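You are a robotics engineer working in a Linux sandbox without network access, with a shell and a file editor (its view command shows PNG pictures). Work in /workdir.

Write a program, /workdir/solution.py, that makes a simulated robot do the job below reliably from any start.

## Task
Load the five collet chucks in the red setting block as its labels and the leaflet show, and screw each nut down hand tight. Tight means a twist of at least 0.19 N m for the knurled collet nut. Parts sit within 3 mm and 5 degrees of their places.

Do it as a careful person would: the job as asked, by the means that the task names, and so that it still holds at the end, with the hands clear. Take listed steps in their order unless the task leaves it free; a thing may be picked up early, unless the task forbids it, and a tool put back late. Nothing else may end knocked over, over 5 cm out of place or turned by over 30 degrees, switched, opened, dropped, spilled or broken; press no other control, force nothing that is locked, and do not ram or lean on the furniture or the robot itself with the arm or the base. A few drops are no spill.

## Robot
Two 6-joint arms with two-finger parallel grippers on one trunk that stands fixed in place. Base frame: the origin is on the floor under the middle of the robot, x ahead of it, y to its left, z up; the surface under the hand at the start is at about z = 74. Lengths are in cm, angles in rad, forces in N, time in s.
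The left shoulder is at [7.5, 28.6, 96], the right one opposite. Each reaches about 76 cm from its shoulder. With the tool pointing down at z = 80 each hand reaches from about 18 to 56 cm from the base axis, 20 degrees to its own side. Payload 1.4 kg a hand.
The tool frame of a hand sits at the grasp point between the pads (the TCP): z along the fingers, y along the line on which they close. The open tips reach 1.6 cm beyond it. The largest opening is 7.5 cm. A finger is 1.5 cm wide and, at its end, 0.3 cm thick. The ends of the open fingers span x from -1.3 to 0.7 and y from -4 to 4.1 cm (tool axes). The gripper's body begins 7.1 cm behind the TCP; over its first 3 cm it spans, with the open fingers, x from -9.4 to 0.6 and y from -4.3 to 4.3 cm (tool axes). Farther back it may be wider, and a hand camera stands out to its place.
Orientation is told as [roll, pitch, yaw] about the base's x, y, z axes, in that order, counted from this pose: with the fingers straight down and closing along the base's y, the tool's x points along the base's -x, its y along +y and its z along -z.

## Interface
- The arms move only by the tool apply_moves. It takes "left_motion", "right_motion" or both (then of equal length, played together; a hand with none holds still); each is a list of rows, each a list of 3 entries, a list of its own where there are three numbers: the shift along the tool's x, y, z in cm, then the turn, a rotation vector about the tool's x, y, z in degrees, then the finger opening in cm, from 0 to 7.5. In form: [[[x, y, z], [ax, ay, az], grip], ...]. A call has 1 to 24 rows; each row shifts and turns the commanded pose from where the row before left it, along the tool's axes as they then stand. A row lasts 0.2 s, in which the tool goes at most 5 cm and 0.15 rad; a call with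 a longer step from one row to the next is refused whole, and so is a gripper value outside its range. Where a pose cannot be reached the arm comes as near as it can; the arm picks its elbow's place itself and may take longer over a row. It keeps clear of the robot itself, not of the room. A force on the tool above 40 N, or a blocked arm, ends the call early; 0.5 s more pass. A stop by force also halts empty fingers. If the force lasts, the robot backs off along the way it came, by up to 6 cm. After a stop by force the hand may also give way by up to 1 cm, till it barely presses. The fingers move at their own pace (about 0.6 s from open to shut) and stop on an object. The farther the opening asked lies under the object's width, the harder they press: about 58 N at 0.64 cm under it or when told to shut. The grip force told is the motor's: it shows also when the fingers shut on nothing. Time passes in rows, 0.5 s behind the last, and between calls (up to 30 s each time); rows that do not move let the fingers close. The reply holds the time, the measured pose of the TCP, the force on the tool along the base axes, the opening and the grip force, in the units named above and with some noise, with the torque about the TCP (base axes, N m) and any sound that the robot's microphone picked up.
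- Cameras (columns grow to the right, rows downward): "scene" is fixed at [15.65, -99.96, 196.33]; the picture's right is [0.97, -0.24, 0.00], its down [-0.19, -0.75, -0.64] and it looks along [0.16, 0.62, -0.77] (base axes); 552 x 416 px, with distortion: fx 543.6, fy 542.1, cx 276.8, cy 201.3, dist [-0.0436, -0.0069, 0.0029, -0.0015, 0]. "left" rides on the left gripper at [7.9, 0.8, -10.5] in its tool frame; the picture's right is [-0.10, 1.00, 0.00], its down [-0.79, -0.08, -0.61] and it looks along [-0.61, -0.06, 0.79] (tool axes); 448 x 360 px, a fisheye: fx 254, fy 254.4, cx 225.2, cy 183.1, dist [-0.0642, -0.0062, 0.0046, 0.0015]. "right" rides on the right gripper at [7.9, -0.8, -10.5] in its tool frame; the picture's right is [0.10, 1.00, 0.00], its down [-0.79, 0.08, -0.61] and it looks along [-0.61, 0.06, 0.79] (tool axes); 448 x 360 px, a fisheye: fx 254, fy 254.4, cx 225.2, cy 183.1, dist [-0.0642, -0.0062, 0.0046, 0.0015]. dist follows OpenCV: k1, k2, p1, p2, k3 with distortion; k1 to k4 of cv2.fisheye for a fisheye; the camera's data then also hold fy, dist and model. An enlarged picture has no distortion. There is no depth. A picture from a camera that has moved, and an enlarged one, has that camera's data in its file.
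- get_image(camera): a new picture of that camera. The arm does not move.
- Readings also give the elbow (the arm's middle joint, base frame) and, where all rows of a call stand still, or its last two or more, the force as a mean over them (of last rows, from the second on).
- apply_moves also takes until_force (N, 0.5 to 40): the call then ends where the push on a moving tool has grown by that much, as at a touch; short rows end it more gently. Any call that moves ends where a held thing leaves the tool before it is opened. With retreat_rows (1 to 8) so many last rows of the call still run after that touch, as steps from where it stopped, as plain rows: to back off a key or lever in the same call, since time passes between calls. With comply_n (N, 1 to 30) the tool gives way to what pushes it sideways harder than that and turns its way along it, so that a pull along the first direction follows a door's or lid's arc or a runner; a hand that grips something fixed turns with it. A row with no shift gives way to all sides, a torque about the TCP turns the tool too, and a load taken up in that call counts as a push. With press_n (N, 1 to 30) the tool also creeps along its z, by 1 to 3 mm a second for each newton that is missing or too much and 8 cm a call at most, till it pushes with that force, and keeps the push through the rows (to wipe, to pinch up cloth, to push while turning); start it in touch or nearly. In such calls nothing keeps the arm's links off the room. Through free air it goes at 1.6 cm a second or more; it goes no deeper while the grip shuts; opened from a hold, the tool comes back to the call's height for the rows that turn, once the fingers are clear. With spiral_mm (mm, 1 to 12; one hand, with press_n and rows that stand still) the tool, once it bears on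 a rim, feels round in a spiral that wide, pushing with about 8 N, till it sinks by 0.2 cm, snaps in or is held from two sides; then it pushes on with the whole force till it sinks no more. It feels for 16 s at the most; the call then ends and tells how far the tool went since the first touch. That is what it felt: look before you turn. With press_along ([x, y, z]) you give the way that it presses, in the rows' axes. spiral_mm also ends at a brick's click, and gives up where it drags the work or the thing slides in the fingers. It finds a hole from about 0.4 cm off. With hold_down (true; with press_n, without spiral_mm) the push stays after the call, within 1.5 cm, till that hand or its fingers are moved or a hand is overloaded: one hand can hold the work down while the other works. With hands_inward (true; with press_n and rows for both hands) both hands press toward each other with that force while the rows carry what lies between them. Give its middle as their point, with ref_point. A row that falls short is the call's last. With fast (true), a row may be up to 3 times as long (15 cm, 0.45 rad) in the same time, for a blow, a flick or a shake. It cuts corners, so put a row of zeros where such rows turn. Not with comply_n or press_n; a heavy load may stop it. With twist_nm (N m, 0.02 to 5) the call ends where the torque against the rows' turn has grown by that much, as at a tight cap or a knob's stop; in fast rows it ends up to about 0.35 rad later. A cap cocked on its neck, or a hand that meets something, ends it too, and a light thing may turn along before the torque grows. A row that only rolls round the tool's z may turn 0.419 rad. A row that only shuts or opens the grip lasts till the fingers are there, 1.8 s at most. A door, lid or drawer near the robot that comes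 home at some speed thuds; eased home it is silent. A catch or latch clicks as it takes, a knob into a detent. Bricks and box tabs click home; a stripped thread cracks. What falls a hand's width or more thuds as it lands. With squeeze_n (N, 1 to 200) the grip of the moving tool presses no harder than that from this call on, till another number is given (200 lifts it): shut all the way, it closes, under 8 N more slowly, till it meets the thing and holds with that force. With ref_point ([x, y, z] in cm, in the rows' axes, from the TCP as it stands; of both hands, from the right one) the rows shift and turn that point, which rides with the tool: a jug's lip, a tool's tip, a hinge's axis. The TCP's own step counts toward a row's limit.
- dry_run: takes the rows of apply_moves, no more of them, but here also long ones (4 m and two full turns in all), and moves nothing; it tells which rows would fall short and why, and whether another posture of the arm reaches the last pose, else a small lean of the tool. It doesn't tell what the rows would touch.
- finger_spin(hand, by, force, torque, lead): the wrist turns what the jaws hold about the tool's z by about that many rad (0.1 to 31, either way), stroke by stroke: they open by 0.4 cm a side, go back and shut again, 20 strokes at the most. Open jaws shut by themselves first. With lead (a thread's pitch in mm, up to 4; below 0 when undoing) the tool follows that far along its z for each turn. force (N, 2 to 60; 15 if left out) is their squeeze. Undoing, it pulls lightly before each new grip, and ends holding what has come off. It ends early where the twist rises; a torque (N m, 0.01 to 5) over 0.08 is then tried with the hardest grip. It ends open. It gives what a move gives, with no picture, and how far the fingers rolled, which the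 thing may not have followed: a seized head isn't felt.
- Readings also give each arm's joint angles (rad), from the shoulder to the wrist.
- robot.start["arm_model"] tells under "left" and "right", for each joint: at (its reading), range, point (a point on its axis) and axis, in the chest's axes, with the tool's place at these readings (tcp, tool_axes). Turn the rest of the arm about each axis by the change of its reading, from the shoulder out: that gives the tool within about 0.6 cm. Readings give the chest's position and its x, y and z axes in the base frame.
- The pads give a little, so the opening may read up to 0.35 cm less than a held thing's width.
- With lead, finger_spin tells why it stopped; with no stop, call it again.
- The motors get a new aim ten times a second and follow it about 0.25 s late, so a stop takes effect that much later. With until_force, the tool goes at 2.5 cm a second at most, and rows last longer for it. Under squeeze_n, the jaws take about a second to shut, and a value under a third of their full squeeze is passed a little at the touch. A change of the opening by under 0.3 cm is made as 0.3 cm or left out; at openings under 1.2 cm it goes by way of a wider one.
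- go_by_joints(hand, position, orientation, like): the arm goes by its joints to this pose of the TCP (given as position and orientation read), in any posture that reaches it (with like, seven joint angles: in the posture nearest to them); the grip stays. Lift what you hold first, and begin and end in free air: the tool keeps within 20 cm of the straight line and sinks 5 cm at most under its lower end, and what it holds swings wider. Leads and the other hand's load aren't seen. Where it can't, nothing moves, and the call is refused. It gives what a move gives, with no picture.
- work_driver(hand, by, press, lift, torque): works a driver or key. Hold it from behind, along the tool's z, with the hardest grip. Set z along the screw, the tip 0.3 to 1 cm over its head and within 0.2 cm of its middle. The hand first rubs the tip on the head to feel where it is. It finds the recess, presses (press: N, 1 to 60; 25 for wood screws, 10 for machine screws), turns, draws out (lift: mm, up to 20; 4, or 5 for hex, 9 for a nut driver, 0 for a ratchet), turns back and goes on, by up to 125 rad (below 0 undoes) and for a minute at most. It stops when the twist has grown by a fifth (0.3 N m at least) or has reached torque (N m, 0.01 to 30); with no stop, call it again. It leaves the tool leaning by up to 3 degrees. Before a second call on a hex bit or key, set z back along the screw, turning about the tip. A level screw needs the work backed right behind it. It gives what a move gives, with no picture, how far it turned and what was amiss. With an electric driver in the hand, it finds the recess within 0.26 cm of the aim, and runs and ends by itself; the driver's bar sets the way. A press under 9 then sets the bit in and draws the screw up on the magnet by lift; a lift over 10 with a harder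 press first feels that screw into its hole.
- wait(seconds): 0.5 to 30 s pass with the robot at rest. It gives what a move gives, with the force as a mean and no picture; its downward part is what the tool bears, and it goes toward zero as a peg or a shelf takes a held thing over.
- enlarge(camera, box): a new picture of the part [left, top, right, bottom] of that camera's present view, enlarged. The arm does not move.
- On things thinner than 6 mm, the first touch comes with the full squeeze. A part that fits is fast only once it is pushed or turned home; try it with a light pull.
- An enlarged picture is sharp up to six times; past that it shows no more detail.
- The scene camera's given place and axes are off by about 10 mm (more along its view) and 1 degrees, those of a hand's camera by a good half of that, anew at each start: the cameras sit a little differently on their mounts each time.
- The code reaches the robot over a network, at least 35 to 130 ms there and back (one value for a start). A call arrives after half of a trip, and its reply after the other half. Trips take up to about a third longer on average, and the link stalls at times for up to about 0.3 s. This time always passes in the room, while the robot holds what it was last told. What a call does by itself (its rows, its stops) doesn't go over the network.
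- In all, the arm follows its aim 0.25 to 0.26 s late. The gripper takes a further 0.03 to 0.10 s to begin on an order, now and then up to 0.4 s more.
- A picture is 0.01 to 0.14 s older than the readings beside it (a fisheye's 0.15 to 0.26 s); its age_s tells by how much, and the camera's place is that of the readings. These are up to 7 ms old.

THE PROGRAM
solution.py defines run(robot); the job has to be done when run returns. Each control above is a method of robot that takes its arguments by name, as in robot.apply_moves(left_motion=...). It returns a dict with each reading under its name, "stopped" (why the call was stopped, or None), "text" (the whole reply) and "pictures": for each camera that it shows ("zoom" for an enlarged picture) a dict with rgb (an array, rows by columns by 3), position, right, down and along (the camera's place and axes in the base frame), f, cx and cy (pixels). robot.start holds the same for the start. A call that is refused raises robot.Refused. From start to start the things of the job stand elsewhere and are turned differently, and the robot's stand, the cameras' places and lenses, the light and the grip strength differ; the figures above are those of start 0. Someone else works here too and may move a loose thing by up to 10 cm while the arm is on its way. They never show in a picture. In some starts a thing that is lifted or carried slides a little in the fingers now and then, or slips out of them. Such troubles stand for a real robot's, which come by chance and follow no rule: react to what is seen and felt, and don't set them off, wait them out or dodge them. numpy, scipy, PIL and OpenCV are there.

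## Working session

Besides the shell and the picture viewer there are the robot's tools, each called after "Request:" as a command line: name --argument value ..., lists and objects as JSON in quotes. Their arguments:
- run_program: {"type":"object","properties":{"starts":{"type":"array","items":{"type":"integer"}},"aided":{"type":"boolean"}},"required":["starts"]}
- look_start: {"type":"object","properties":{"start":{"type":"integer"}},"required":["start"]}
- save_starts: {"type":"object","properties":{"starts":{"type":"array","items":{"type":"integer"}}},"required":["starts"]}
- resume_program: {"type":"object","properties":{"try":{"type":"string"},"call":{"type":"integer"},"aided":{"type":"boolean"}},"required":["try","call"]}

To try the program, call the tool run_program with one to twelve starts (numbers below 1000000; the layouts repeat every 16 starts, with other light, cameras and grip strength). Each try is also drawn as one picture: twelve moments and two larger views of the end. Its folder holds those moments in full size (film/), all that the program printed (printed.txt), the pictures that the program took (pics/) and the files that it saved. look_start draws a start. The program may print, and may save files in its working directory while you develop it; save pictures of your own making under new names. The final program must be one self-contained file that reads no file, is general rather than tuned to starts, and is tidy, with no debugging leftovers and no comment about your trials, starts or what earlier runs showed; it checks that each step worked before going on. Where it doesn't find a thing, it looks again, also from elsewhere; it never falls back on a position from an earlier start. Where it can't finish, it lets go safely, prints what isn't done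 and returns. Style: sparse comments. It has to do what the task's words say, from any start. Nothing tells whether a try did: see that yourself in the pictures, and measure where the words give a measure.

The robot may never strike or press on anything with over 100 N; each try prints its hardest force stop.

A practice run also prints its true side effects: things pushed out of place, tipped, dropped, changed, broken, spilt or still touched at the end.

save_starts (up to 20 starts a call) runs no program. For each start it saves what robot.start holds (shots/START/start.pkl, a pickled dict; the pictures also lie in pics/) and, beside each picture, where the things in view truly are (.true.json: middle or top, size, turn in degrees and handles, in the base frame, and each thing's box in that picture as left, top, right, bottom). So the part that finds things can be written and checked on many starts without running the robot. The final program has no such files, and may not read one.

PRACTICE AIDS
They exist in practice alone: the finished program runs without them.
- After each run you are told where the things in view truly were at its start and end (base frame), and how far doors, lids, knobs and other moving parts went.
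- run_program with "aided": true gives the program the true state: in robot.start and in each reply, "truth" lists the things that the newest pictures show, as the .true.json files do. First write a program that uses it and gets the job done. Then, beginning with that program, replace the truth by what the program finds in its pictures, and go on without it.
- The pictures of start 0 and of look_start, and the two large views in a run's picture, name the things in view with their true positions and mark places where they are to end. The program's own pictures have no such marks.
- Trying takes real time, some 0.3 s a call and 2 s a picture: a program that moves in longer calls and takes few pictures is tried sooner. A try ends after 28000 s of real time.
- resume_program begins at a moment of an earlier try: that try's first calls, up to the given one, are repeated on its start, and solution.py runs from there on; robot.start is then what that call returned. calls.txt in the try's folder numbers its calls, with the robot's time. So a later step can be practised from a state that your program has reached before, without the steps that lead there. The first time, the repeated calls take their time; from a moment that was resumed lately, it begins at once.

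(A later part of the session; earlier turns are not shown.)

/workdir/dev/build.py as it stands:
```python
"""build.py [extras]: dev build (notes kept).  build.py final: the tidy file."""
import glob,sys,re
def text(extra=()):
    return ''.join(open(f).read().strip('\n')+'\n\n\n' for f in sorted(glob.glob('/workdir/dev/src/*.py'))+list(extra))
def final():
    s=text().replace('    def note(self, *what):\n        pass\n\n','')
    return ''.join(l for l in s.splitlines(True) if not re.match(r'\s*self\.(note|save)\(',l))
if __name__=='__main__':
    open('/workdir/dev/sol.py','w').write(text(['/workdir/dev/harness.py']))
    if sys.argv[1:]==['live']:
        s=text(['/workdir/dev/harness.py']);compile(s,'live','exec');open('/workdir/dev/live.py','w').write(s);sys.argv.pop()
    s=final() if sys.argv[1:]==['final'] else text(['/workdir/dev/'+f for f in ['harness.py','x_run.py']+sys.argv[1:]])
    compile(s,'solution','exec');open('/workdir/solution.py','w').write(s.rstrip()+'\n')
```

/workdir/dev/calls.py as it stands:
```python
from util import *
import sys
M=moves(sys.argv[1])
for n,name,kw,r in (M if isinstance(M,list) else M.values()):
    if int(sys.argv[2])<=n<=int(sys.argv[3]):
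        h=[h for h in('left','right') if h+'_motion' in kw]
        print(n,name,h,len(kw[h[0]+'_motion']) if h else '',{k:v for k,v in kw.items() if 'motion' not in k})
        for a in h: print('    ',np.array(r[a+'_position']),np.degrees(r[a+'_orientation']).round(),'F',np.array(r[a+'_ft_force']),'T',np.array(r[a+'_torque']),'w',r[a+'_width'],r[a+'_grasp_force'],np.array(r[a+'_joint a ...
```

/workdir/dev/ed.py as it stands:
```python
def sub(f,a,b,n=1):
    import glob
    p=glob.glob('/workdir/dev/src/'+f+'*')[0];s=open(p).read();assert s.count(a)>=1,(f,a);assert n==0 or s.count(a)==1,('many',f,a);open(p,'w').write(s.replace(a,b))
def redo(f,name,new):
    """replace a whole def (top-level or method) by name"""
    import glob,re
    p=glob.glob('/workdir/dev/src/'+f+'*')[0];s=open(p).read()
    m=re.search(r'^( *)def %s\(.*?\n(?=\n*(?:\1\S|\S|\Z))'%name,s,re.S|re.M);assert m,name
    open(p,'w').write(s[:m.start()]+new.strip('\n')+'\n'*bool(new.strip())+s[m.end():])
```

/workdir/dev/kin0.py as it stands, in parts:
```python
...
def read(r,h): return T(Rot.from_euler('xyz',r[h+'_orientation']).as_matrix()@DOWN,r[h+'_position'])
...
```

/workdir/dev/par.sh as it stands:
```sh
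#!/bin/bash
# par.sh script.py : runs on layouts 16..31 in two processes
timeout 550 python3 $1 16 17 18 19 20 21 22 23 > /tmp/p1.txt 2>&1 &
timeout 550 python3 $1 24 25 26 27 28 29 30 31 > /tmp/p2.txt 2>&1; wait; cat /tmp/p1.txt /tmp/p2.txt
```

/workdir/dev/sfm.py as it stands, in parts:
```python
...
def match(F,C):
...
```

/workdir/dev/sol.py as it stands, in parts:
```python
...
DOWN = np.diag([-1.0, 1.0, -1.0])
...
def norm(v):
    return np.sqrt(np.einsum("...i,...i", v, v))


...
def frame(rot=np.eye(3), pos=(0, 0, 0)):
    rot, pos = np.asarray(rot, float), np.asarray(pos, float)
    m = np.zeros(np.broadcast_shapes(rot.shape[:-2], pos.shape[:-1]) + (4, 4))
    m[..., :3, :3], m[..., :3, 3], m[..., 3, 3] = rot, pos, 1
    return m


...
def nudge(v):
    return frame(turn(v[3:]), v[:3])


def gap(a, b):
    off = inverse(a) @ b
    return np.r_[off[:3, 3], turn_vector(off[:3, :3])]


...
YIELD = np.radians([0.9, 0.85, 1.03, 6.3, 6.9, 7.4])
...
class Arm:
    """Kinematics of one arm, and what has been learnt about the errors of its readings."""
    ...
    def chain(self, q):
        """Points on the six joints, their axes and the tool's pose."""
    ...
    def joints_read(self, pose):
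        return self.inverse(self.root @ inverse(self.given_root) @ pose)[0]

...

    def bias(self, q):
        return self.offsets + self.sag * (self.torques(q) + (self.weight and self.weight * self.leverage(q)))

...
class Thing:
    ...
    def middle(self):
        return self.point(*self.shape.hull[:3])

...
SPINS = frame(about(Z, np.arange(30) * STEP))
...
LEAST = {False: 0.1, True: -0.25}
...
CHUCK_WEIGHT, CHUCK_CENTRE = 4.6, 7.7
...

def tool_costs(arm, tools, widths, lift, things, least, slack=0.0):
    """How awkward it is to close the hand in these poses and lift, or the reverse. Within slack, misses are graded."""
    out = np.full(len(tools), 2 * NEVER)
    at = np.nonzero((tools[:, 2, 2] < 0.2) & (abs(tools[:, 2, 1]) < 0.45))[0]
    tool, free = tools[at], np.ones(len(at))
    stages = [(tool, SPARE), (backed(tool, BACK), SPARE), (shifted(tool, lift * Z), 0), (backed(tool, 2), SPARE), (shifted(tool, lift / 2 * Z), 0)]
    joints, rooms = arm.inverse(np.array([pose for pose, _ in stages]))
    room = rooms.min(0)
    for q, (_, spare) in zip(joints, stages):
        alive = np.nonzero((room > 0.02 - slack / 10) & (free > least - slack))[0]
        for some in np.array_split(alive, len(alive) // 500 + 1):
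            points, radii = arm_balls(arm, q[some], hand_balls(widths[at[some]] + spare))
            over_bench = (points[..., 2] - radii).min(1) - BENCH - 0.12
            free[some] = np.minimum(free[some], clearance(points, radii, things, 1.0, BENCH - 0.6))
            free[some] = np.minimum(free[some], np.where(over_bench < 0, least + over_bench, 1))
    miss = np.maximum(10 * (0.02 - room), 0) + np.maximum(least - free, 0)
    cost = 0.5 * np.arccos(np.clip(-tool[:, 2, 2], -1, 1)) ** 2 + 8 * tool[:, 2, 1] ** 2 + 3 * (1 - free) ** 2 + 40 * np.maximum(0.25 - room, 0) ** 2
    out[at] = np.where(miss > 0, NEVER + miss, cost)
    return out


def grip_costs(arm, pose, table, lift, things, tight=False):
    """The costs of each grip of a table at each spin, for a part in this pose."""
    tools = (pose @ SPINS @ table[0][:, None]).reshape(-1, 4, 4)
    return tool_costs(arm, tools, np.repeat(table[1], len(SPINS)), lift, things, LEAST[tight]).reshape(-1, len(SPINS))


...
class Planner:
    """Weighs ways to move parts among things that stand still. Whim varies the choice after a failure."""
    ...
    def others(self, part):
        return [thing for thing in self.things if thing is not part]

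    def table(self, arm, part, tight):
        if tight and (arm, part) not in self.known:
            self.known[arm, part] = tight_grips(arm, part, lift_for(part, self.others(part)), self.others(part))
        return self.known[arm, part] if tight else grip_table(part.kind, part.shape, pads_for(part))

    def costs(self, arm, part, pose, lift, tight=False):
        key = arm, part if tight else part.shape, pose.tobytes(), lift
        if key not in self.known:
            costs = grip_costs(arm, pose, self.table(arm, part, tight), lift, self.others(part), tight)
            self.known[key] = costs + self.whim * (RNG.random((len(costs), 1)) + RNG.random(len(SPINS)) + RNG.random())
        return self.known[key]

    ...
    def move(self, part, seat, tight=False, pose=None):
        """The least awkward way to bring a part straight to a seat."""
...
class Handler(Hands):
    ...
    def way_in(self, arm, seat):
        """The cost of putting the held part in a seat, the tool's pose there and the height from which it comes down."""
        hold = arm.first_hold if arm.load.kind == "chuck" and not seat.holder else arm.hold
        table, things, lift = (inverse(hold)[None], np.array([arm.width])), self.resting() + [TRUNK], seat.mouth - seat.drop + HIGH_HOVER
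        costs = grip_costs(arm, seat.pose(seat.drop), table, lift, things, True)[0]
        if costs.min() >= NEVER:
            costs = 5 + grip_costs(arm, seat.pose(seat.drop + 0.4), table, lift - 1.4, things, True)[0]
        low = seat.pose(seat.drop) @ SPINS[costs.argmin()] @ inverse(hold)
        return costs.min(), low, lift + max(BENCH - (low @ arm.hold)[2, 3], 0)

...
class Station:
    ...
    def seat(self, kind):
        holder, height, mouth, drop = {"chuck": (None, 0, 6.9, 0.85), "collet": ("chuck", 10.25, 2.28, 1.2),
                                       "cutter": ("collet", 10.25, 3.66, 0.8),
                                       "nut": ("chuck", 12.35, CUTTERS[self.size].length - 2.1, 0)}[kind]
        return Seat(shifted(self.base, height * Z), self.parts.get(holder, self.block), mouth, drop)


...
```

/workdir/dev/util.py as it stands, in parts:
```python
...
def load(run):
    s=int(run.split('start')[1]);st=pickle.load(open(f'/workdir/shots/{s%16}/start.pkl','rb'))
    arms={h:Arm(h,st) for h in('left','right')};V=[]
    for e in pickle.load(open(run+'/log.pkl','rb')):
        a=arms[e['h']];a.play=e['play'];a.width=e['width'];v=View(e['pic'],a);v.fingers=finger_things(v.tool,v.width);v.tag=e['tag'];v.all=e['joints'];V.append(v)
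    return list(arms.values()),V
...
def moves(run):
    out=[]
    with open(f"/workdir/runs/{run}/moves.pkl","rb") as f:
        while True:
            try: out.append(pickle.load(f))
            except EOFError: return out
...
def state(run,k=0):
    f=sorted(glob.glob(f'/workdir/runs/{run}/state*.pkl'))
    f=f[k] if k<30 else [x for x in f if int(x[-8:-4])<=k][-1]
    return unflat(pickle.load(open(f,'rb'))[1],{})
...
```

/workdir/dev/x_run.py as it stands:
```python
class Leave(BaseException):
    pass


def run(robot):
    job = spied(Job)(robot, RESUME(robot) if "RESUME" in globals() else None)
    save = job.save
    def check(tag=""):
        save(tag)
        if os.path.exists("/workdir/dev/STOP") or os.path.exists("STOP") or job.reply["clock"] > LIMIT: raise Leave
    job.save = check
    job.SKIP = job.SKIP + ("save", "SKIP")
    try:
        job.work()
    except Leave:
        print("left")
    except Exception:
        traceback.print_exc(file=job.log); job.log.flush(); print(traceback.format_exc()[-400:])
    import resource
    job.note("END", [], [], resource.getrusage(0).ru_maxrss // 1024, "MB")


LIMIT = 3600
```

```bash
cd /workdir; echo; python3 dev/calls.py 026_start114 235 244 | cut -c1-250;  python3 dev/calls.py 026_start114 392 397 | cut -c1-250; grep -h -c "arm was blocked" runs/02[2-6]_*/log.txt | tr '\n' ' '
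```

```text
235 apply_moves ['right'] 6 {}
     [56.08 13.01 91.11] [-10. -82.  57.] F [ 0.   0.7 -3.8] T [-0.05  0.05 -0.02] w 4.53 53.5 [ 0.68  0.87  0.    1.55 -0.71  1.45 -0.04] 
238 apply_moves ['right'] 4 {}
     [56.15 13.07 89.99] [-13. -81.  60.] F [-2.7 -3.2 -4.3] T [0.01 0.02 0.01] w 4.53 53.8 [ 0.68  0.89  0.    1.54 -0.7   1.45 -0.06] 
239 apply_moves ['right'] 6 {}
     [55.95 13.16 84.37] [-10. -79.  56.] F [-0.8  0.2  0.3] T [-0.01  0.   -0.04] w 4.53 54.0 [ 0.69  1.02  0.    1.52 -0.78  1.45 -0.05] stopped in row 6 (right hand): the arm was blocked
240 wait []  {'seconds': 0.5}
241 apply_moves ['right'] 8 {}
     [55.45 12.31 86.6 ] [ -3. -70.  49.] F [-0.9 -0.8 -6.7] T [ 0.01 -0.08 -0.02] w 4.5 51.6 [ 0.68  0.9   0.    1.47 -0.46  1.46 -0.06] 
242 apply_moves ['right'] 14 {}
     [54.82 11.75 88.15] [ -3. -71.  49.] F [ 1.6  1.7 -2.6] T [ 0.15 -0.05  0.08] w 4.5 51.9 [ 0.68  0.84  0.    1.53 -0.47  1.47 -0.06] stopped in row 14 (right hand): the arm was blocke
243 wait []  {'seconds': 0.5}
244 apply_moves ['right'] 5 {}
     [54.62 11.44 90.77] [ -3. -69.  48.] F [ 0.   0.3 -6.3] T [ 0.05 -0.05 -0.01] w 4.5 51.6 [ 0.68  0.78  0.    1.51 -0.35  1.47 -0.06] 
392 apply_moves ['right'] 6 {}
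     [56.27 13.24 91.07] [ -9. -81.  56.] F [-3.1 -2.  -4.6] T [-0.05  0.1   0.01] w 4.5 54.6 [ 0.68  0.87  0.    1.51 -0.65  1.45 -0.04] 
395 apply_moves ['right'] 4 {}
     [55.56 12.83 87.2 ] [ -4. -76.  50.] F [ 1.3  1.  -3.9] T [ 0.06 -0.02 -0.01] w 4.46 53.3 [ 0.69  0.92  0.    1.52 -0.62  1.45 -0.05] stopped in row 4 (right hand): the arm was blocked
396 wait []  {'seconds': 0.5}
397 apply_moves ['right'] 6 {}
     [55.21 12.37 89.67] [ -2. -72.  48.] F [ 2.   2.5 -7.7] T [ 0.08 -0.11  0.01] w 4.5 54.9 [ 0.69  0.84  0.    1.49 -0.44  1.46 -0.05] 
0 9 0 0 5 0 3 0 0 0 2 0 0 0 0 0 0 0 0 2 0 0 0 0 0 0 2 0 0 0 0 0 0 0 0 0 9 6 12 0 6 0 0 0 2 0 3 0 0 0 6 0 0 0 0 0 0 4 0 0 
```

```bash
cd /workdir/dev; grep -n "def moves" -A12 util.py; cat > q11.py <<'E'
from util import *
import glob
rows=[]
for run in sorted(glob.glob('/workdir/runs/02[2346]_*')):
    run=os.path.basename(run)
    try: M=moves(run)
    except Exception: continue
    M=M if isinstance(M,list) else list(M.values())
    cmd={};prev={}
    def pose(r,h): return frame(Rotation.from_euler('xyz',r[h+'_orientation']).as_matrix()@DOWN,r[h+'_position'])
    for n,name,kw,r in M:
        for h in('left','right'):
            if h+'_motion' in kw:
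                P=pose(r,h)
                if h not in cmd: cmd[h]=P;prev[h]=P;continue
                R=kw[h+'_motion'];st=r['stopped'] or ''
                k=int(st.split('row')[1].split()[0]) if 'row' in st else len(R)
                c=cmd[h];c0=c
                for d,a,g in R[:k]: cp=c;c=c@nudge(np.r_[d,np.radians(a)])
                e=gap(c,P);e0=gap(c0,prev[h])
                if 'blocked' in st and h in st:
                    print(run,n,h,'row',k,'/',len(R),'err before %.1f cm %.1f deg'%(norm(e0[:3]),np.degrees(norm(e0[3:]))),'after %.1f cm %.1f deg'%(norm(e[:3]),np.degrees(norm(e[3:]))),'step %.1f cm %.1f deg'%(norm(gap(cp,c)[:3]),np.degrees(norm(gap(cp,c)[3:]))),'d',(c[:3,3]-cp[:3,3]).round(1),'w',r[h+'_width'],np.array(r[h+'_joint angles']))
                elif not st: rows.append((norm(e[:3]),np.degrees(norm(e[3:])),run,n))
                cmd[h]=P if st else c;prev[h]=P
a=np.array([r[:2] for r in rows]);print(len(a),np.percentile(a,[50,90,99,99.5,99.9,100],axis=0))
print(sorted(rows)[-12:])
E
timeout 500 python3 q11.py
```

```text
17:def moves(run):
18-    out=[]
19-    with open(f"/workdir/runs/{run}/moves.pkl","rb") as f:
20-        while True:
21-            try: out.append(pickle.load(f))
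22-            except EOFError: return out
23-def mont(ims,cols,out='/tmp/a.png',scale=1):
24-    H=max(i.shape[0] for i in ims);W=max(i.shape[1] for i in ims);rows=-(-len(ims)//cols);m=np.zeros((rows*H,cols*W,3),np.uint8)
25-    for k,i in enumerate(ims):
26-        if i.ndim==2:i=np.dstack([i]*3)
27-        m[k//cols*H:k//cols*H+i.shape[0],k%cols*W:k%cols*W+i.shape[1]]=i
28-    if scale!=1:m=cv2.resize(m,None,fx=scale,fy=scale,interpolation=cv2.INTER_AREA if scale<1 else cv2.INTER_CUBIC)
29-    cv2.imwrite(out,m[:,:,::-1])
022_start63 83 left row 24 / 24 err before 7.5 cm 12.1 deg after 10.0 cm 16.7 deg step 0.0 cm 2.3 deg d [0. 0. 0.] w 2.58 [0.52 0.79 0.   1.43 0.1  1.54 0.02]
022_start63 100 left row 24 / 24 err before 7.1 cm 11.9 deg after 9.5 cm 15.7 deg step 0.0 cm 2.3 deg d [0. 0. 0.] w 2.62 [0.51 0.77 0.   1.44 0.12 1.52 0.  ]
022_start63 136 left row 24 / 24 err before 7.1 cm 11.6 deg after 9.9 cm 17.2 deg step 0.0 cm 2.3 deg d [0. 0. 0.] w 2.58 [0.51 0.77 0.   1.48 0.06 1.52 0.  ]
022_start66 199 left row 24 / 24 err before 7.3 cm 12.2 deg after 10.0 cm 17.1 deg step 0.0 cm 2.3 deg d [0. 0. 0.] w 2.56 [ 0.51  0.75  0.    1.49  0.05  1.52 -0.02]
022_start66 248 right row 3 / 3 err before 7.3 cm 12.2 deg after 7.7 cm 12.9 deg step 0.1 cm 0.0 deg d [ 0.1  0.  -0.1] w 4.56 [ 0.69  1.03  0.    1.55 -0.85  1.46 -0.04]
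022_start68 254 left row 24 / 24 err before 8.0 cm 13.0 deg after 10.6 cm 17.8 deg step 0.0 cm 2.3 deg d [0. 0. 0.] w 2.59 [ 0.51  0.75  0.    1.47  0.07  1.5  -0.07]
022_start73 514 right row 5 / 5 err before 8.9 cm 6.7 deg after 12.5 cm 8.9 deg step 0.3 cm 0.1 deg d [-0.1 -0.  -0.3] w 3.12 [0.07 0.92 0.   1.08 1.16 1.55 1.8 ]
023_start81 1205 right row 6 / 6 err before 11.0 cm 18.2 deg after 14.1 cm 24.5 deg step 0.2 cm 0.4 deg d [-0.  -0.1 -0.2] w 0.76 [ 1.04  0.96  0.    1.26 -0.75  2.63 -0.02]
024_start50 273 right row 6 / 6 err before 6.3 cm 10.6 deg after 7.4 cm 12.3 deg step 0.4 cm 0.0 deg d [-0.   0.  -0.4] w 4.56 [ 0.69  1.01  0.    1.56 -0.81  1.45 -0.04]
026_start114 239 right row 6 / 6 err before 5.8 cm 10.0 deg after 6.8 cm 11.7 deg step 0.4 cm 0.0 deg d [ 0.   0.  -0.4] w 4.53 [ 0.69  1.02  0.    1.52 -0.78  1.45 -0.05]
026_start114 242 right row 14 / 14 err before 6.6 cm 9.3 deg after 12.2 cm 20.3 deg step 0.3 cm 0.5 deg d [0.1 0.  0.3] w 4.5 [ 0.68  0.84  0.    1.53 -0.47  1.47 -0.06]
026_start114 395 right row 4 / 4 err before 8.0 cm 12.7 deg after 10.9 cm 17.7 deg step 0.2 cm 0.0 deg d [-0.   0.  -0.2] w 4.46 [ 0.69  0.92  0.    1.52 -0.62  1.45 -0.05]
026_start125 139 left row 10 / 10 err before 4.7 cm 9.3 deg after 9.0 cm 17.1 deg step 0.5 cm 0.8 deg d [-0.1 -0.5 -0.2] w 4.56 [ 0.53  0.26  0.    2.29 -0.63  1.7   0.03]
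026_start125 142 left row 14 / 14 err before 2.4 cm 3.5 deg after 7.3 cm 12.5 deg step 0.9 cm 0.4 deg d [-0.1 -0.4  0.8] w 4.56 [ 0.68  0.21  0.    1.85 -0.    1.74  0.06]
53786 [[ 0.45  0.76]
 [ 1.51  2.15]
 [ 5.69  9.77]
 [ 6.27 10.53]
 [ 8.19 13.66]
 [20.95 32.93]]
[(np.float64(14.918110197439912), np.float64(25.065096938618645), '024_start61', 208), (np.float64(15.012462750968988), np.float64(25.138898537707924), '024_start61', 209), (np.float64(15.034081353055754), np.float64(25.055403702220687), '024_start61', 210), (np.float64(15.320480314255649), np.float64(28.456120891231375), '024_start61', 161), (np.float64(16.570494204136878), np.float64(21.86551012942825), '024_start61', 163), (np.float64(16.589917095548415), np.float64(31.257064466298402), '024_start61', 162), (np.float64(18.20511868583047), np.float64(25.630354236386555), '024_start61', 164), (np.float64(18.721623701705575), np.float64(29.48897954625304), '024_start61', 213), (np.float64(18.89020292448303), np.float64(30.167583341858112), '024_start61', 211), (np.float64(19.52995806336443), np.float64(31.097344341511977), '024_start61', 212), (np.float64(20.143016500126592), np.float64(32.61965604924234), '024_start61', 227), (np.float64(20.952146625128037), np.float64(32.92872659691533), '024_start61', 228)]
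```

```bash
cd /workdir/dev; cat > q11.py <<'E'
from util import *
import glob,re
start=pickle.load(open('/workdir/shots/0/start.pkl','rb'));A={h:Arm(h,start) for h in('left','right')}
def pose(r,h): return frame(Rotation.from_euler('xyz',r[h+'_orientation']).as_matrix()@DOWN,r[h+'_position'])
rows=[]
for run in sorted(glob.glob('/workdir/runs/02[2346]_*')):
    run=os.path.basename(run)
    try: M=moves(run)
    except Exception: continue
    cmd={};prev={};ok={}
    for n,name,kw,r in M:
        for h in('left','right'):
            if h+'_motion' in kw:
                P=pose(r,h)
                if h not in cmd: cmd[h]=P;prev[h]=P;ok[h]=True;continue
                R=kw[h+'_motion'];st=r['stopped'] or ''
                k=int(st.split('row')[1].split()[0]) if 'row' in st else len(R)
                c=cmd[h];c0=c
                for d,a,g in R[:k]: cp=c;c=c@nudge(np.r_[d,np.radians(a)])
                e=P[:3,3]-c[:3,3];e0=prev[h][:3,3]-c0[:3,3];mv=c[:3,3]-c0[:3,3];last=c[:3,3]-cp[:3,3]
                if 'out of reach' in r['text']: ok[h]=False
                if ok[h] and (not st or 'blocked' in st): rows.append((run,n,h,'blocked' in st,e0,e,mv,last,len(R),r[h+'_width'],np.degrees(norm(gap(c,P)[3:]))))
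                cmd[h]=P if st else c;prev[h]=P
                if st: ok[h]=True
pickle.dump(rows,open('/tmp/rows.pkl','wb'))
good=[r for r in rows if not r[3]]
print(len(good))
for lo,hi in((4,5),(5,5.5),(5.5,6),(6,6.5),(6.5,7),(7,7.5),(7.5,8),(8,9),(9,30)):
    s=[r for r in good if lo<=norm(r[5])<hi];print(lo,hi,len(s),'wide',sum(r[9]>4 for r in s),'moving',sum(norm(r[6])>1 for r in s))
for r in rows:
    if r[3]: print(r[0],r[1],r[2],'e0',r[4].round(1),'e',r[5].round(1),'mv',r[6].round(1),r[8])
print()
for r in sorted((r for r in good if r[9]>4 and norm(r[6])>1),key=lambda r:-norm(r[5]))[:25]: print(r[0],r[1],r[2],'e0',r[4].round(1),'e',r[5].round(1),'mv',r[6].round(1),r[8],round(r[10]))
E
timeout 500 python3 q11.py
```

```text
53608
4 5 1155 wide 584 moving 846
5 5.5 434 wide 235 moving 308
5.5 6 294 wide 137 moving 202
6 6.5 145 wide 42 moving 107
6.5 7 82 wide 10 moving 74
7 7.5 45 wide 7 moving 39
7.5 8 26 wide 3 moving 24
8 9 16 wide 1 moving 14
9 30 12 wide 0 moving 9
022_start63 83 left e0 [ 3.5 -1.5  6.5] e [ 5.4 -3.3  7.8] mv [-1.7  2.  -1.5] 24
022_start63 100 left e0 [ 3.4 -1.   6.2] e [ 5.1 -2.9  7.5] mv [-1.7  2.1 -1.6] 24
022_start63 136 left e0 [ 3.3 -0.9  6.2] e [ 5.5 -3.3  7.5] mv [-1.9  2.3 -1.6] 24
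022_start66 199 left e0 [ 3.2 -1.2  6.4] e [ 5.1 -3.3  7.9] mv [-1.6  2.3 -1.4] 24
022_start66 248 right e0 [-1.3 -1.1 -7.1] e [-1.6 -1.2 -7.5] mv [ 0.2  0.  -0.6] 3
022_start68 254 left e0 [ 3.9 -1.3  6.9] e [ 5.8 -3.2  8.2] mv [-1.4  2.1 -1.3] 24
022_start73 514 right e0 [1.1 1.1 8.8] e [ 1.2  1.4 12.3] mv [-0.7 -0.2 -3.1] 5
023_start81 1205 right e0 [ 1.2  1.7 10.8] e [ 1.8  2.2 13.8] mv [-0.4 -0.7 -2.2] 6
024_start50 273 right e0 [-0.6 -1.  -6.2] e [-1.  -1.6 -7.1] mv [-0.   0.4 -4.5] 6
026_start114 239 right e0 [-0.8 -0.6 -5.8] e [-1.1 -0.8 -6.6] mv [ 0.1  0.3 -4.7] 6
026_start114 242 right e0 [-1.4 -1.4 -6.3] e [ -2.4  -2.2 -11.8] mv [0.3 0.3 7. ] 14
026_start114 395 right e0 [-1.  -0.6 -7.9] e [ -1.6  -1.2 -10.7] mv [-0.1  0.2 -1.1] 4
026_start125 139 left e0 [-1.3  0.2 -4.5] e [-2.3  1.5 -8.6] mv [  3.6 -13.9  -5.3] 10
026_start125 142 left e0 [-1.   0.5 -2.1] e [-2.5  1.8 -6.6] mv [ 0.9 -8.7 12.6] 14

026_start114 392 right e0 [-0.8 -0.5 -7.9] e [-1.  -0.6 -7.9] mv [ 0.5  0.3 -2.6] 6 13
026_start114 386 right e0 [-0.1 -0.2 -4.6] e [-0.8 -0.5 -7.9] mv [ 21.8  13.4 -16.5] 17 13
026_start125 148 left e0 [ 3.1 -3.2  1.3] e [ 5.2 -4.1  3.8] mv [-2.2  0.7 -2.6] 6 11
022_start66 251 right e0 [-1.3 -1.2 -6.2] e [-1.1 -0.8 -7.5] mv [0.1 0.  6.8] 11 12
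022_start66 237 right e0 [ 0.1 -0.2 -6.8] e [-0.7 -0.7 -7.3] mv [  9.6   6.9 -16.9] 12 13
022_start66 247 right e0 [-1.  -0.8 -7. ] e [-1.3 -1.1 -7.1] mv [ 0.4  0.1 -4.9] 6 12
024_start50 277 right e0 [-1.3 -1.2 -5.9] e [-1.1 -1.  -7.1] mv [0.4 0.3 6.6] 11 11
022_start66 243 right e0 [-0.7 -0.7 -7.3] e [-0.9 -0.8 -7.1] mv [-0.   0.4 -3.1] 7 12
022_start66 246 right e0 [-0.9 -0.8 -7.1] e [-1.  -0.8 -7. ] mv [ 0.2 -0.1 -1.3] 4 12
022_start66 254 right e0 [-1.1 -0.8 -7.5] e [-0.8 -0.9 -6.9] mv [-0.6 -0.1  5.2] 15 11
022_start66 236 right e0 [-0.5 -0.9 -5.5] e [ 0.1 -0.2 -6.8] mv [-1.  -0.4  8.3] 5 12
022_start68 462 left e0 [-1.6  1.  -5.4] e [-1.6  1.3 -6.4] mv [  4.7 -14.   -6.6] 12 11
026_start114 241 right e0 [0. 0. 0.] e [-1.4 -1.4 -6.3] mv [0.9 0.6 8.5] 8 9
024_start50 264 right e0 [-0.8 -0.7 -6.1] e [-1.1 -0.8 -6.5] mv [ 0.4  0.1 -3.1] 6 11
026_start125 195 left e0 [ 2.3 -2.   1.7] e [ 3.7 -3.   4.5] mv [-1.5  0.8 -2.9] 7 9
026_start126 173 left e0 [-1.1  0.7 -5.1] e [-0.9  0.5 -6.4] mv [-0.2  0.3  2.5] 5 10
022_start66 250 right e0 [0. 0. 0.] e [-1.3 -1.2 -6.2] mv [1.  0.6 8.8] 8 9
024_start50 282 right e0 [-1.1 -1.  -7.1] e [-1.1 -1.  -6.3] mv [-0.4 -0.   5. ] 14 10
022_start68 473 left e0 [-1.8  1.4 -5.7] e [-2.1  1.6 -5.8] mv [ 0.3 -0.2 -4.8] 6 11
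024_start50 257 right e0 [-1.1 -1.3 -5.1] e [-0.7 -1.1 -6.2] mv [1.5 1.2 3.8] 5 10
022_start68 468 left e0 [-1.6  1.3 -6.4] e [-1.7  1.4 -6. ] mv [-0.5 -0.1 -2.6] 6 11
023_start87 250 left e0 [-0.9  0.9 -4.9] e [-1.4  1.4 -6. ] mv [11.3 -4.  -8.5] 10 10
023_start87 266 left e0 [-1.2  1.5 -6.7] e [-1.1  1.4 -6. ] mv [-0.1 -0.2 -1.1] 4 10
022_start62 214 left e0 [-1.   0.9 -6. ] e [-1.   0.8 -6.1] mv [-0.4 -0.2  0.9] 4 9
024_start50 258 right e0 [-0.7 -1.1 -6.2] e [-0.8 -0.7 -6.1] mv [ 2.7  3.2 -7.6] 10 11
```

```bash
cd /workdir/dev; cat > q12.py <<'E'
from util import *
import glob,re
start=pickle.load(open('/workdir/shots/0/start.pkl','rb'));A={h:Arm(h,start) for h in('left','right')}
def pose(r,h): return frame(Rotation.from_euler('xyz',r[h+'_orientation']).as_matrix()@DOWN,r[h+'_position'])
def droop(arm,q):
    p, axes, tool = arm.chain(q)
    levers = (np.cross(tool[..., None, :3, 3] - p, Z) * axes).sum(-1)
    return 0.01 * CHUCK_WEIGHT * (YIELD * levers ** 2).sum(-1)
out=[];tw=[]
for run in sorted(glob.glob('/workdir/runs/02[2346]_*')):
    run=os.path.basename(run)
    try: M={m[0]:m for m in moves(run)}
    except Exception: continue
    cur=None;L=open(f'/workdir/runs/{run}/log.txt').read().splitlines()
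    for i,l in enumerate(L):
        m=re.match(r'\[(\d+) .*MOVE (\w+)@\S*.*\] (left|right) (\S+) to (\S+)',l)
        if m: cur=(m[3],m[4]) if m[2]=='chuck' and m[5]!='None' else None
        m=re.match(r'\[(\d+) .*\] steer',l)
        if m and cur and int(m[1]) in M:
            h=cur[0];r=M[int(m[1])][3];q=A[h].joints_read(pose(r,h))
            rest=[]
            for x in L[i:]:
                if 'SAVED' in x: break
                rest.append(x)
            out.append((round(float(droop(A[h],q)),1),run,m[1],h,cur[1],np.round(r[h+'_position']),sum('guide' in x for x in rest),[x.split('TROUBLE')[1][:60] for x in rest if 'TROUBLE' in x]));cur=None
        m=re.match(r'\[(\d+) .*surround (left|right)',l)
        if m:
            k=max(n for n in M if n<=int(m[1])+3);h=m[2];tw.append(droop(A[h],A[h].joints_read(pose(M[k][3],h))))
d=np.array([o[0] for o in out]);print(len(d),np.percentile(d,[0,10,50,75,90,95,100]),'turn',np.percentile(tw,[0,50,90,100]))
for lo,hi in((0,3),(3,3.5),(3.5,4),(4,4.5),(4.5,5),(5,5.5),(5.5,9)):
    s=[o for o in out if lo<=o[0]<hi];print(lo,hi,len(s),'troubles',sum(bool(o[-1]) for o in s),'guides %.1f'%np.mean([o[-2] for o in s] or [0]))
for o in sorted(out,key=lambda o:-o[0])[:16]: print(*o)
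print();[print(*o) for o in out if o[-1]]
E
timeout 500 python3 q12.py
```

```text
242 [1.2  3.2  4.3  5.   5.49 6.19 7.1 ] turn [1.22 2.82 3.49 5.01]
0 3 13 troubles 0 guides 2.0
3 3.5 28 troubles 0 guides 1.2
3.5 4 52 troubles 0 guides 1.3
4 4.5 37 troubles 1 guides 1.4
4.5 5 50 troubles 0 guides 1.3
5 5.5 37 troubles 0 guides 1.3
5.5 9 25 troubles 4 guides 1.8
7.1 022_start66 243 right 2.19 [56. 13. 91.] 1 [' stopped in row 3 (right hand): the arm was blocked; the com']
7.1 024_start50 265 right 2.19 [56. 13. 91.] 2 [' stopped in row 6 (right hand): the arm was blocked; the com']
7.1 026_start114 235 right 2.19 [56. 13. 91.] 1 [' stopped in row 6 (right hand): the arm was blocked; the com']
7.1 026_start114 392 right 3.58 [56. 13. 91.] 1 [' stopped in row 4 (right hand): the arm was blocked; the com']
6.8 023_start80 358 left 4.32 [ 52. -22.  93.] 1 []
6.7 022_start71 66 left 4.44 [ 56. -11.  93.] 3 []
6.5 026_start118 296 left 2.41 [ 56. -18.  93.] 1 []
6.4 024_start32 260 left 2.38 [ 53. -22.  92.] 2 []
6.4 024_start54 231 left 2.40 [ 56. -18.  93.] 4 []
6.4 024_start88 466 right 3.93 [56. 17. 95.] 1 []
6.3 022_start64 108 left 2.21 [ 53. -22.  90.] 1 []
6.3 026_start112 105 left 2.20 [ 53. -22.  89.] 2 []
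6.2 024_start54 152 left 1.85 [56. -4. 90.] 2 []
6.1 022_start68 469 left 1.73 [ 56. -12.  90.] 1 []
6.1 023_start87 67 left 4.42 [56.  2. 93.] 2 []
6.1 023_start87 258 left 1.76 [ 56. -11.  91.] 2 []

7.1 022_start66 243 right 2.19 [56. 13. 91.] 1 [' stopped in row 3 (right hand): the arm was blocked; the com']
7.1 024_start50 265 right 2.19 [56. 13. 91.] 2 [' stopped in row 6 (right hand): the arm was blocked; the com']
4.1 024_start88 87 right 2.04 [36. 24. 78.] 0 [' the chuck cannot be put there in this grip']
7.1 026_start114 235 right 2.19 [56. 13. 91.] 1 [' stopped in row 6 (right hand): the arm was blocked; the com']
7.1 026_start114 392 right 3.58 [56. 13. 91.] 1 [' stopped in row 4 (right hand): the arm was blocked; the com']
```

```bash
cd /workdir/dev; cat > q10.py <<'E'
from ed import *
sub('10','''    def bias(self, q):''','''    def droop(self, q):
        """How far the tool sinks under its command for each newton that it bears."""
        p, axes, tool = self.chain(q)
        return 0.01 * (np.cross(tool[..., None, :3, 3] - p, Z) * axes).sum(-1) ** 2 @ YIELD

    def bias(self, q):''')
sub('45','def tool_costs(arm, tools, widths, lift, things, least, slack=0.0):','def tool_costs(arm, tools, widths, lift, things, least, slack=0.0, weight=0.0):')
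sub('45','''    cost = 0.5 * np.arccos(np.clip(-tool[:, 2, 2], -1, 1)) ** 2 + 8 * tool[:, 2, 1] ** 2 + 3 * (1 - free) ** 2 + 40 * np.maximum(0.25 - room, 0) ** 2
''','''    cost = 0.5 * np.arccos(np.clip(-tool[:, 2, 2], -1, 1)) ** 2 + 8 * tool[:, 2, 1] ** 2 + 3 * (1 - free) ** 2
    cost += 40 * np.maximum(0.25 - room, 0) ** 2 + (weight and 4 * np.maximum(weight * arm.droop(joints[0]) - 6, 0) ** 2)
''')
sub('45','def grip_costs(arm, pose, table, lift, things, tight=False):','def grip_costs(arm, pose, table, lift, things, tight, weight):')
sub('45','''    return tool_costs(arm, tools, np.repeat(table[1], len(SPINS)), lift, things, LEAST[tight]).reshape(-1, len(SPINS))''',
'''    return tool_costs(arm, tools, np.repeat(table[1], len(SPINS)), lift, things, LEAST[tight], weight=weight).reshape(-1, len(SPINS))''')
sub('45','''            costs = grip_costs(arm, pose, self.table(arm, part, tight), lift, self.others(part), tight)
''','''            weight = CHUCK_WEIGHT * (part.kind == "chuck")
            costs = grip_costs(arm, pose, self.table(arm, part, tight), lift, self.others(part), tight, weight)
''')
sub('70','lift, things, True)[0]','lift, things, True, arm.weight)[0]')
sub('70','lift - 1.4, things, True)[0]','lift - 1.4, things, True, arm.weight)[0]')
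E
python3 q10.py; grep -n "grip_costs(\|tool_costs(" src/*.py | cut -c1-170; mkdir -p /tmp/mold; cp -r /tmp/m/* /tmp/mold/; python3 build.py; ./par.sh mock.py | grep -v "All five"
```

```text
src/45_plan.py:76:def tool_costs(arm, tools, widths, lift, things, least, slack=0.0, weight=0.0):
src/45_plan.py:98:def grip_costs(arm, pose, table, lift, things, tight, weight):
src/45_plan.py:101:    return tool_costs(arm, tools, np.repeat(table[1], len(SPINS)), lift, things, LEAST[tight], weight=weight).reshape(-1, len(SPINS))
src/45_plan.py:113:        costs[fits] += tool_costs(arm, part.pose @ table[0][fits], table[1][fits], lift, things, LEAST[True], 1.5)
src/45_plan.py:150:            costs = grip_costs(arm, pose, self.table(arm, part, tight), lift, self.others(part), tight, weight)
src/70_handle.py:104:        if norm(part.foot - before.foot) > 0.6 and tool_costs(move.arm, tools, widths, lift, blockers, -0.5) >= NEVER:
src/70_handle.py:195:        costs = grip_costs(arm, seat.pose(seat.drop), table, lift, things, True, arm.weight)[0]
src/70_handle.py:197:            costs = 5 + grip_costs(arm, seat.pose(seat.drop + 0.4), table, lift - 1.4, things, True, arm.weight)[0]
16 sim 1855 calls 1019 pics 216 cpu 23 moves 21 trouble 0 set()
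17 sim 1946 calls 1077 pics 224 cpu 25 moves 24 trouble 0 set()
18 sim 1944 calls 1095 pics 218 cpu 25 moves 22 trouble 0 set()
19 sim 1937 calls 1069 pics 221 cpu 26 moves 23 trouble 0 set()
20 sim 1988 calls 1123 pics 224 cpu 25 moves 23 trouble 0 set()
21 sim 1996 calls 1129 pics 225 cpu 26 moves 24 trouble 0 set()
22 sim 1963 calls 1104 pics 222 cpu 25 moves 23 trouble 0 set()
23 sim 1960 calls 1103 pics 222 cpu 25 moves 23 trouble 0 set()
Stopped: a nut is not to be found
Not done: nut for 9 mm
24 sim 1800 calls 1033 pics 207 cpu 22 moves 22 trouble 3 {' a nut is not to be found'}
25 sim 2004 calls 1137 pics 230 cpu 27 moves 25 trouble 0 set()
26 sim 1948 calls 1046 pics 224 cpu 29 moves 24 trouble 0 set()
27 sim 1921 calls 1038 pics 233 cpu 28 moves 25 trouble 0 set()
28 sim 2013 calls 1140 pics 217 cpu 23 moves 22 trouble 0 set()
29 sim 1813 calls 988 pics 217 cpu 23 moves 21 trouble 0 set()
30 sim 1855 calls 1040 pics 210 cpu 22 moves 20 trouble 0 set()
31 sim 1941 calls 1080 pics 214 cpu 24 moves 21 trouble 0 set()
```

```bash
cd /workdir; for d in mold m; do grep "MOVE chuck" /tmp/$d/18/log.txt | cut -c1-150; echo; done; for r in 022_start66 024_start50 026_start114; do grep "MOVE chuck" runs/$r/log.txt | cut -c1-150; echo; done; cat dev/st.py | head -30; grep -n "def state" -A8 dev/util.py
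```

```text
[16 t22 r2 c2] MOVE chuck@[33.1 13.8 75.9] left 1.64 to 8 [56.49  7.09 74.75] 8.44 60.00
[60 t93 r3 c3] MOVE chuck@[54.1 46.8 76.1] left 1.67 to 6 [56.43 13.49 74.75] 8.57 50.00
[107 t173 r4 c4] MOVE chuck@[38.7 -0.1 76.1] right 2.03 to 10 [56.61 -5.71 74.75] 7.79 80.00
[152 t246 r6 c6] MOVE chuck@[44.4 18.3 75.9] right 4.36 to 12 [ 56.66 -12.11  74.75] 11.21 60.00
[200 t325 r7 c7] MOVE chuck@[58.  28.5 76.1] left 3.43 to None [51.14 43.88 76.3 ] 7.72 110.00
[217 t354 r7 c7] MOVE chuck@[49.  49.8 76.3] left 2.26 to 9 [56.55  0.69 74.75] 8.30 70.00

[16 t22 r3 c3] MOVE chuck@[33.1 13.8 75.9] left 1.64 to 8 [56.49  7.09 74.75] 8.44 60.00
[60 t93 r4 c4] MOVE chuck@[54.1 46.8 76.1] left 1.67 to 6 [56.43 13.49 74.75] 8.57 50.00
[107 t173 r5 c5] MOVE chuck@[38.7 -0.1 76.1] right 2.03 to 10 [56.61 -5.71 74.75] 7.79 80.00
[152 t246 r6 c6] MOVE chuck@[44.4 18.3 75.9] right 4.36 to 12 [ 56.66 -12.11  74.75] 11.21 60.00
[200 t325 r7 c7] MOVE chuck@[58.  28.5 76.1] left 3.43 to None [51.14 43.88 76.3 ] 7.72 110.00
[217 t354 r7 c7] MOVE chuck@[49.  49.8 76.3] left 2.26 to 9 [56.55  0.69 74.75] 8.30 70.00

[57 t93 r231 c28] MOVE chuck@[33.2 13.7 75.9] left 1.64 to 10 [56.76 -5.7  74.75] 8.44 60.00
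[124 t197 r403 c31] MOVE chuck@[54.1 46.9 76.1] left 1.67 to 9 [56.7   0.7  74.75] 8.57 50.00
[224 t370 r660 c35] MOVE chuck@[38.8 -0.1 76.2] right 2.19 to 6 [56.57 13.5  74.75] 8.15 80.00
[275 t440 r780 c40] MOVE chuck@[44.4 18.3 75.9] right 4.38 to 12 [ 56.82 -12.1   74.75] 11.21 60.00
[345 t552 r961 c43] MOVE chuck@[58.1 28.6 76. ] left 3.43 to None [39.87  9.87 76.3 ] 7.72 110.00
[366 t583 r1010 c44] MOVE chuck@[37.6  4.  76.3] left 2.24 to 8 [56.63  7.1  74.75] 8.30 70.00

[55 t93 r223 c27] MOVE chuck@[33.1 13.7 75.9] left 1.64 to 10 [56.64 -5.73 74.75] 8.44 60.00
[86 t140 r299 c31] MOVE chuck@[54.1 46.7 76. ] left 1.67 to 9 [56.57  0.67 74.75] 8.57 50.00
[242 t437 r722 c41] MOVE chuck@[38.7 -0.2 76.2] right 2.19 to 6 [56.45 13.47 74.75] 8.15 80.00
[322 t566 r913 c49] MOVE chuck@[44.3 18.2 75.9] right 4.38 to 12 [ 56.7  -12.13  74.75] 11.21 60.00
[394 t686 r1083 c53] MOVE chuck@[58.  28.5 76. ] left 3.33 to None [47.57 46.92 76.3 ] 7.72 110.00
[416 t722 r1130 c54] MOVE chuck@[43.2 51.5 76. ] left 2.06 to 8 [56.51  7.07 74.75] 8.57 50.00
[439 t754 r1170 c56] MOVE chuck@[50.5 53.4 75.7] left 2.37 to 8 [56.51  7.07 74.75] 8.44 60.00

[55 t95 r285 c37] MOVE chuck@[33.2 13.8 75.8] left 1.64 to 10 [56.73 -5.73 74.75] 8.44 60.00
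[139 t247 r511 c45] MOVE chuck@[54.2 46.8 76. ] left 1.67 to 9 [56.69  0.67 74.75] 8.57 50.00
[212 t373 r717 c48] MOVE chuck@[38.8 -0.1 76.1] right 2.19 to 6 [56.61 13.47 74.75] 8.15 80.00
[255 t444 r835 c51] MOVE chuck@[40.7  3.3 75.8] left 2.73 to 6 [56.61 13.47 74.75] 8.89 30.00
[280 t484 r888 c54] MOVE chuck@[44.5 18.4 75.8] right 6.59 to 12 [ 56.78 -12.13  74.75] 11.21 60.00
[349 t600 r1047 c58] MOVE chuck@[47.3  7.2 75.9] left 3.47 to 6 [56.61 13.47 74.75] 12.22 50.00
[372 t631 r1087 c61] MOVE chuck@[30.9  5.9 76.2] right 3.58 to 6 [56.61 13.47 74.75] 8.15 80.00
[406 t695 r1204 c65] MOVE chuck@[38.3  2.1 76. ] right 4.84 to 6 [56.61 13.47 74.75] 10.39 80.00
[493 t839 r1438 c68] MOVE chuck@[58.1 28.6 76. ] left 3.38 to None [38.9  10.76 76.3 ] 7.72 110.00
[512 t869 r1484 c69] MOVE chuck@[36.5  4.8 76.2] left 2.20 to 8 [56.65  7.07 74.75] 10.44 70.00

"""st.py RUNPREFIX: one line per MOVE"""
import sys,glob,re
for d in sorted(sum((glob.glob(f'/workdir/runs/{p}*') for p in sys.argv[1:]),[])):
    print('==',d.split('/')[-1]);cur=None;t0=0
    for l in open(d+'/log.txt'):
        m=re.match(r'\[(\d+) t(\d+) r(\d+) c(\d+)\] (n\d+_)?(\w+) ?(.*)',l)
        if not m:
            if 'SOUND' in l or 'Error' in l: print(' !'+l.strip()[:70],end='')
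            continue
        n,t,r,c,pic,tag,w=m.groups();v=w.replace('[',' ').replace(']',' ').split()
        if tag=='MOVE':
            k=re.match(r'(\w+)@\[(.*?)\] (\w)\w+ (\S+) to (\w+) \[.*\] (\S+) (\S+)',w);p=k[2].split()
            print(f"\n{n} {k[1]}({float(p[0]):.0f},{float(p[1]):.0f}){k[3]} c{float(k[4]):.1f}>{k[5][:2]} g{float(k[6]):.1f}/{float(k[7]):.0f}",end='')
        elif tag=='pregrasp': print(f" p{v[0][2:]}",end='')
        elif tag=='hold':
            big=max(abs(float(x)) for x in v[1:4]);print(f" h{v[0][2:]}"+(f"({big:.1f})" if big>.5 else ''),end='')
        elif tag=='guide' and float(v[0])<.5: print(f" G{v[0][2:]}",end='')
        elif tag=='locate': print(f" L{v[0][2:]}/{v[1][2:]}z{float(v[4]):.2f}",end='')
        elif tag=='slot': print(f" s{float(v[0]):.0f}",end='')
        elif tag=='surround': print(f" S{float(v[2]):.0f}",end='')
        elif tag=='twist': print('|' if 'torque' in w else 'x' if 'left the' in w else '.',end='')
        elif tag=='tightened': print(f" T{v[1]}",end='')
        elif tag=='TROUBLE': print(' !!'+re.sub(r'stopped in row \d+ \(\w+ hand\): |; the commanded.*','',w),end='')
        elif tag in('inspect','found','sweep'): print(f" <{tag}{pic or ''}{w[w.rfind('missing'):] if tag=='found' else ''}>",end='')
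        elif tag=='END': print(f"\nEND t{t} r{r} c{c}",end='')
    print()
90:def state(run,k=0):
91-    f=sorted(glob.glob(f'/workdir/runs/{run}/state*.pkl'))
92-    f=f[k] if k<30 else [x for x in f if int(x[-8:-4])<=k][-1]
93-    return unflat(pickle.load(open(f,'rb'))[1],{})
94-def pic_views(run,lo,hi,arms):
95-    V=[];M=None
96-    for f in sorted(glob.glob(f'/workdir/runs/{run}/pics/*_zoom.json')):
97-        n=int(os.path.basename(f).split('_')[0])
98-        if lo<=n<=hi:
```

```bash
cd /workdir/dev; cat > q13.py <<'E'
from util import *
import sys
for run,k in (('026_start114',0),('026_start114',212),('026_start118',0)):
    s=state(run,k);P=Planner(s['arms'],s['things'],s['bench'])
    st=[x for x in s['stations'] if 'chuck' not in x.parts]
    print(run,k,[x.size for x in st])
    for t in s['things']:
        if t.kind=='chuck' and not t.upright:
            mv=[P.move(t,x.seat('chuck')) for x in st]
            print('  ',t.middle.round(0),' '.join('%s%5.1f'%(m.arm.name[0],m.cost) for m in mv))
E
timeout 300 python3 q13.py
```

```text
026_start114 0 [6, 8, 9, 10, 12]
   [58. 29. 76.] r102.0 r102.0 r102.0 r102.0 r102.0
   [39. -0. 76.] r  3.2 r  2.0 r  2.0 r  2.0 r  2.7
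   [54. 47. 76.] l  1.7 l  1.7 l  1.7 l  1.7 l  1.7
   [33. 14. 76.] l  1.6 l  1.6 l  1.6 l  1.6 l  1.6
   [45. 18. 76.] l  4.5 l  4.9 r  7.9 r  5.0 r  4.5
026_start114 212 [6, 8, 12]
   [58. 29. 76.] r102.0 r102.0 r102.0
   [39. -0. 76.] r  3.2 r  2.8 r  2.7
   [45. 18. 76.] l  4.5 l  5.4 r  4.5
026_start118 0 [6, 8, 9, 10, 12]
   [ 34. -14.  76.] l  1.9 l  1.9 l  1.9 l  1.9 l  1.9
   [31. 51. 76.] l  1.6 l  1.6 l  1.6 l  1.6 l  1.8
   [57. 30. 76.] l  3.3 l  4.3 l100.7 r101.9 r101.9
   [53. 16. 76.] l  2.4 l  2.4 l  2.4 l  2.4 l  2.6
   [39.  8. 76.] l  4.3 l100.4 l100.7 l100.7 l101.9
```

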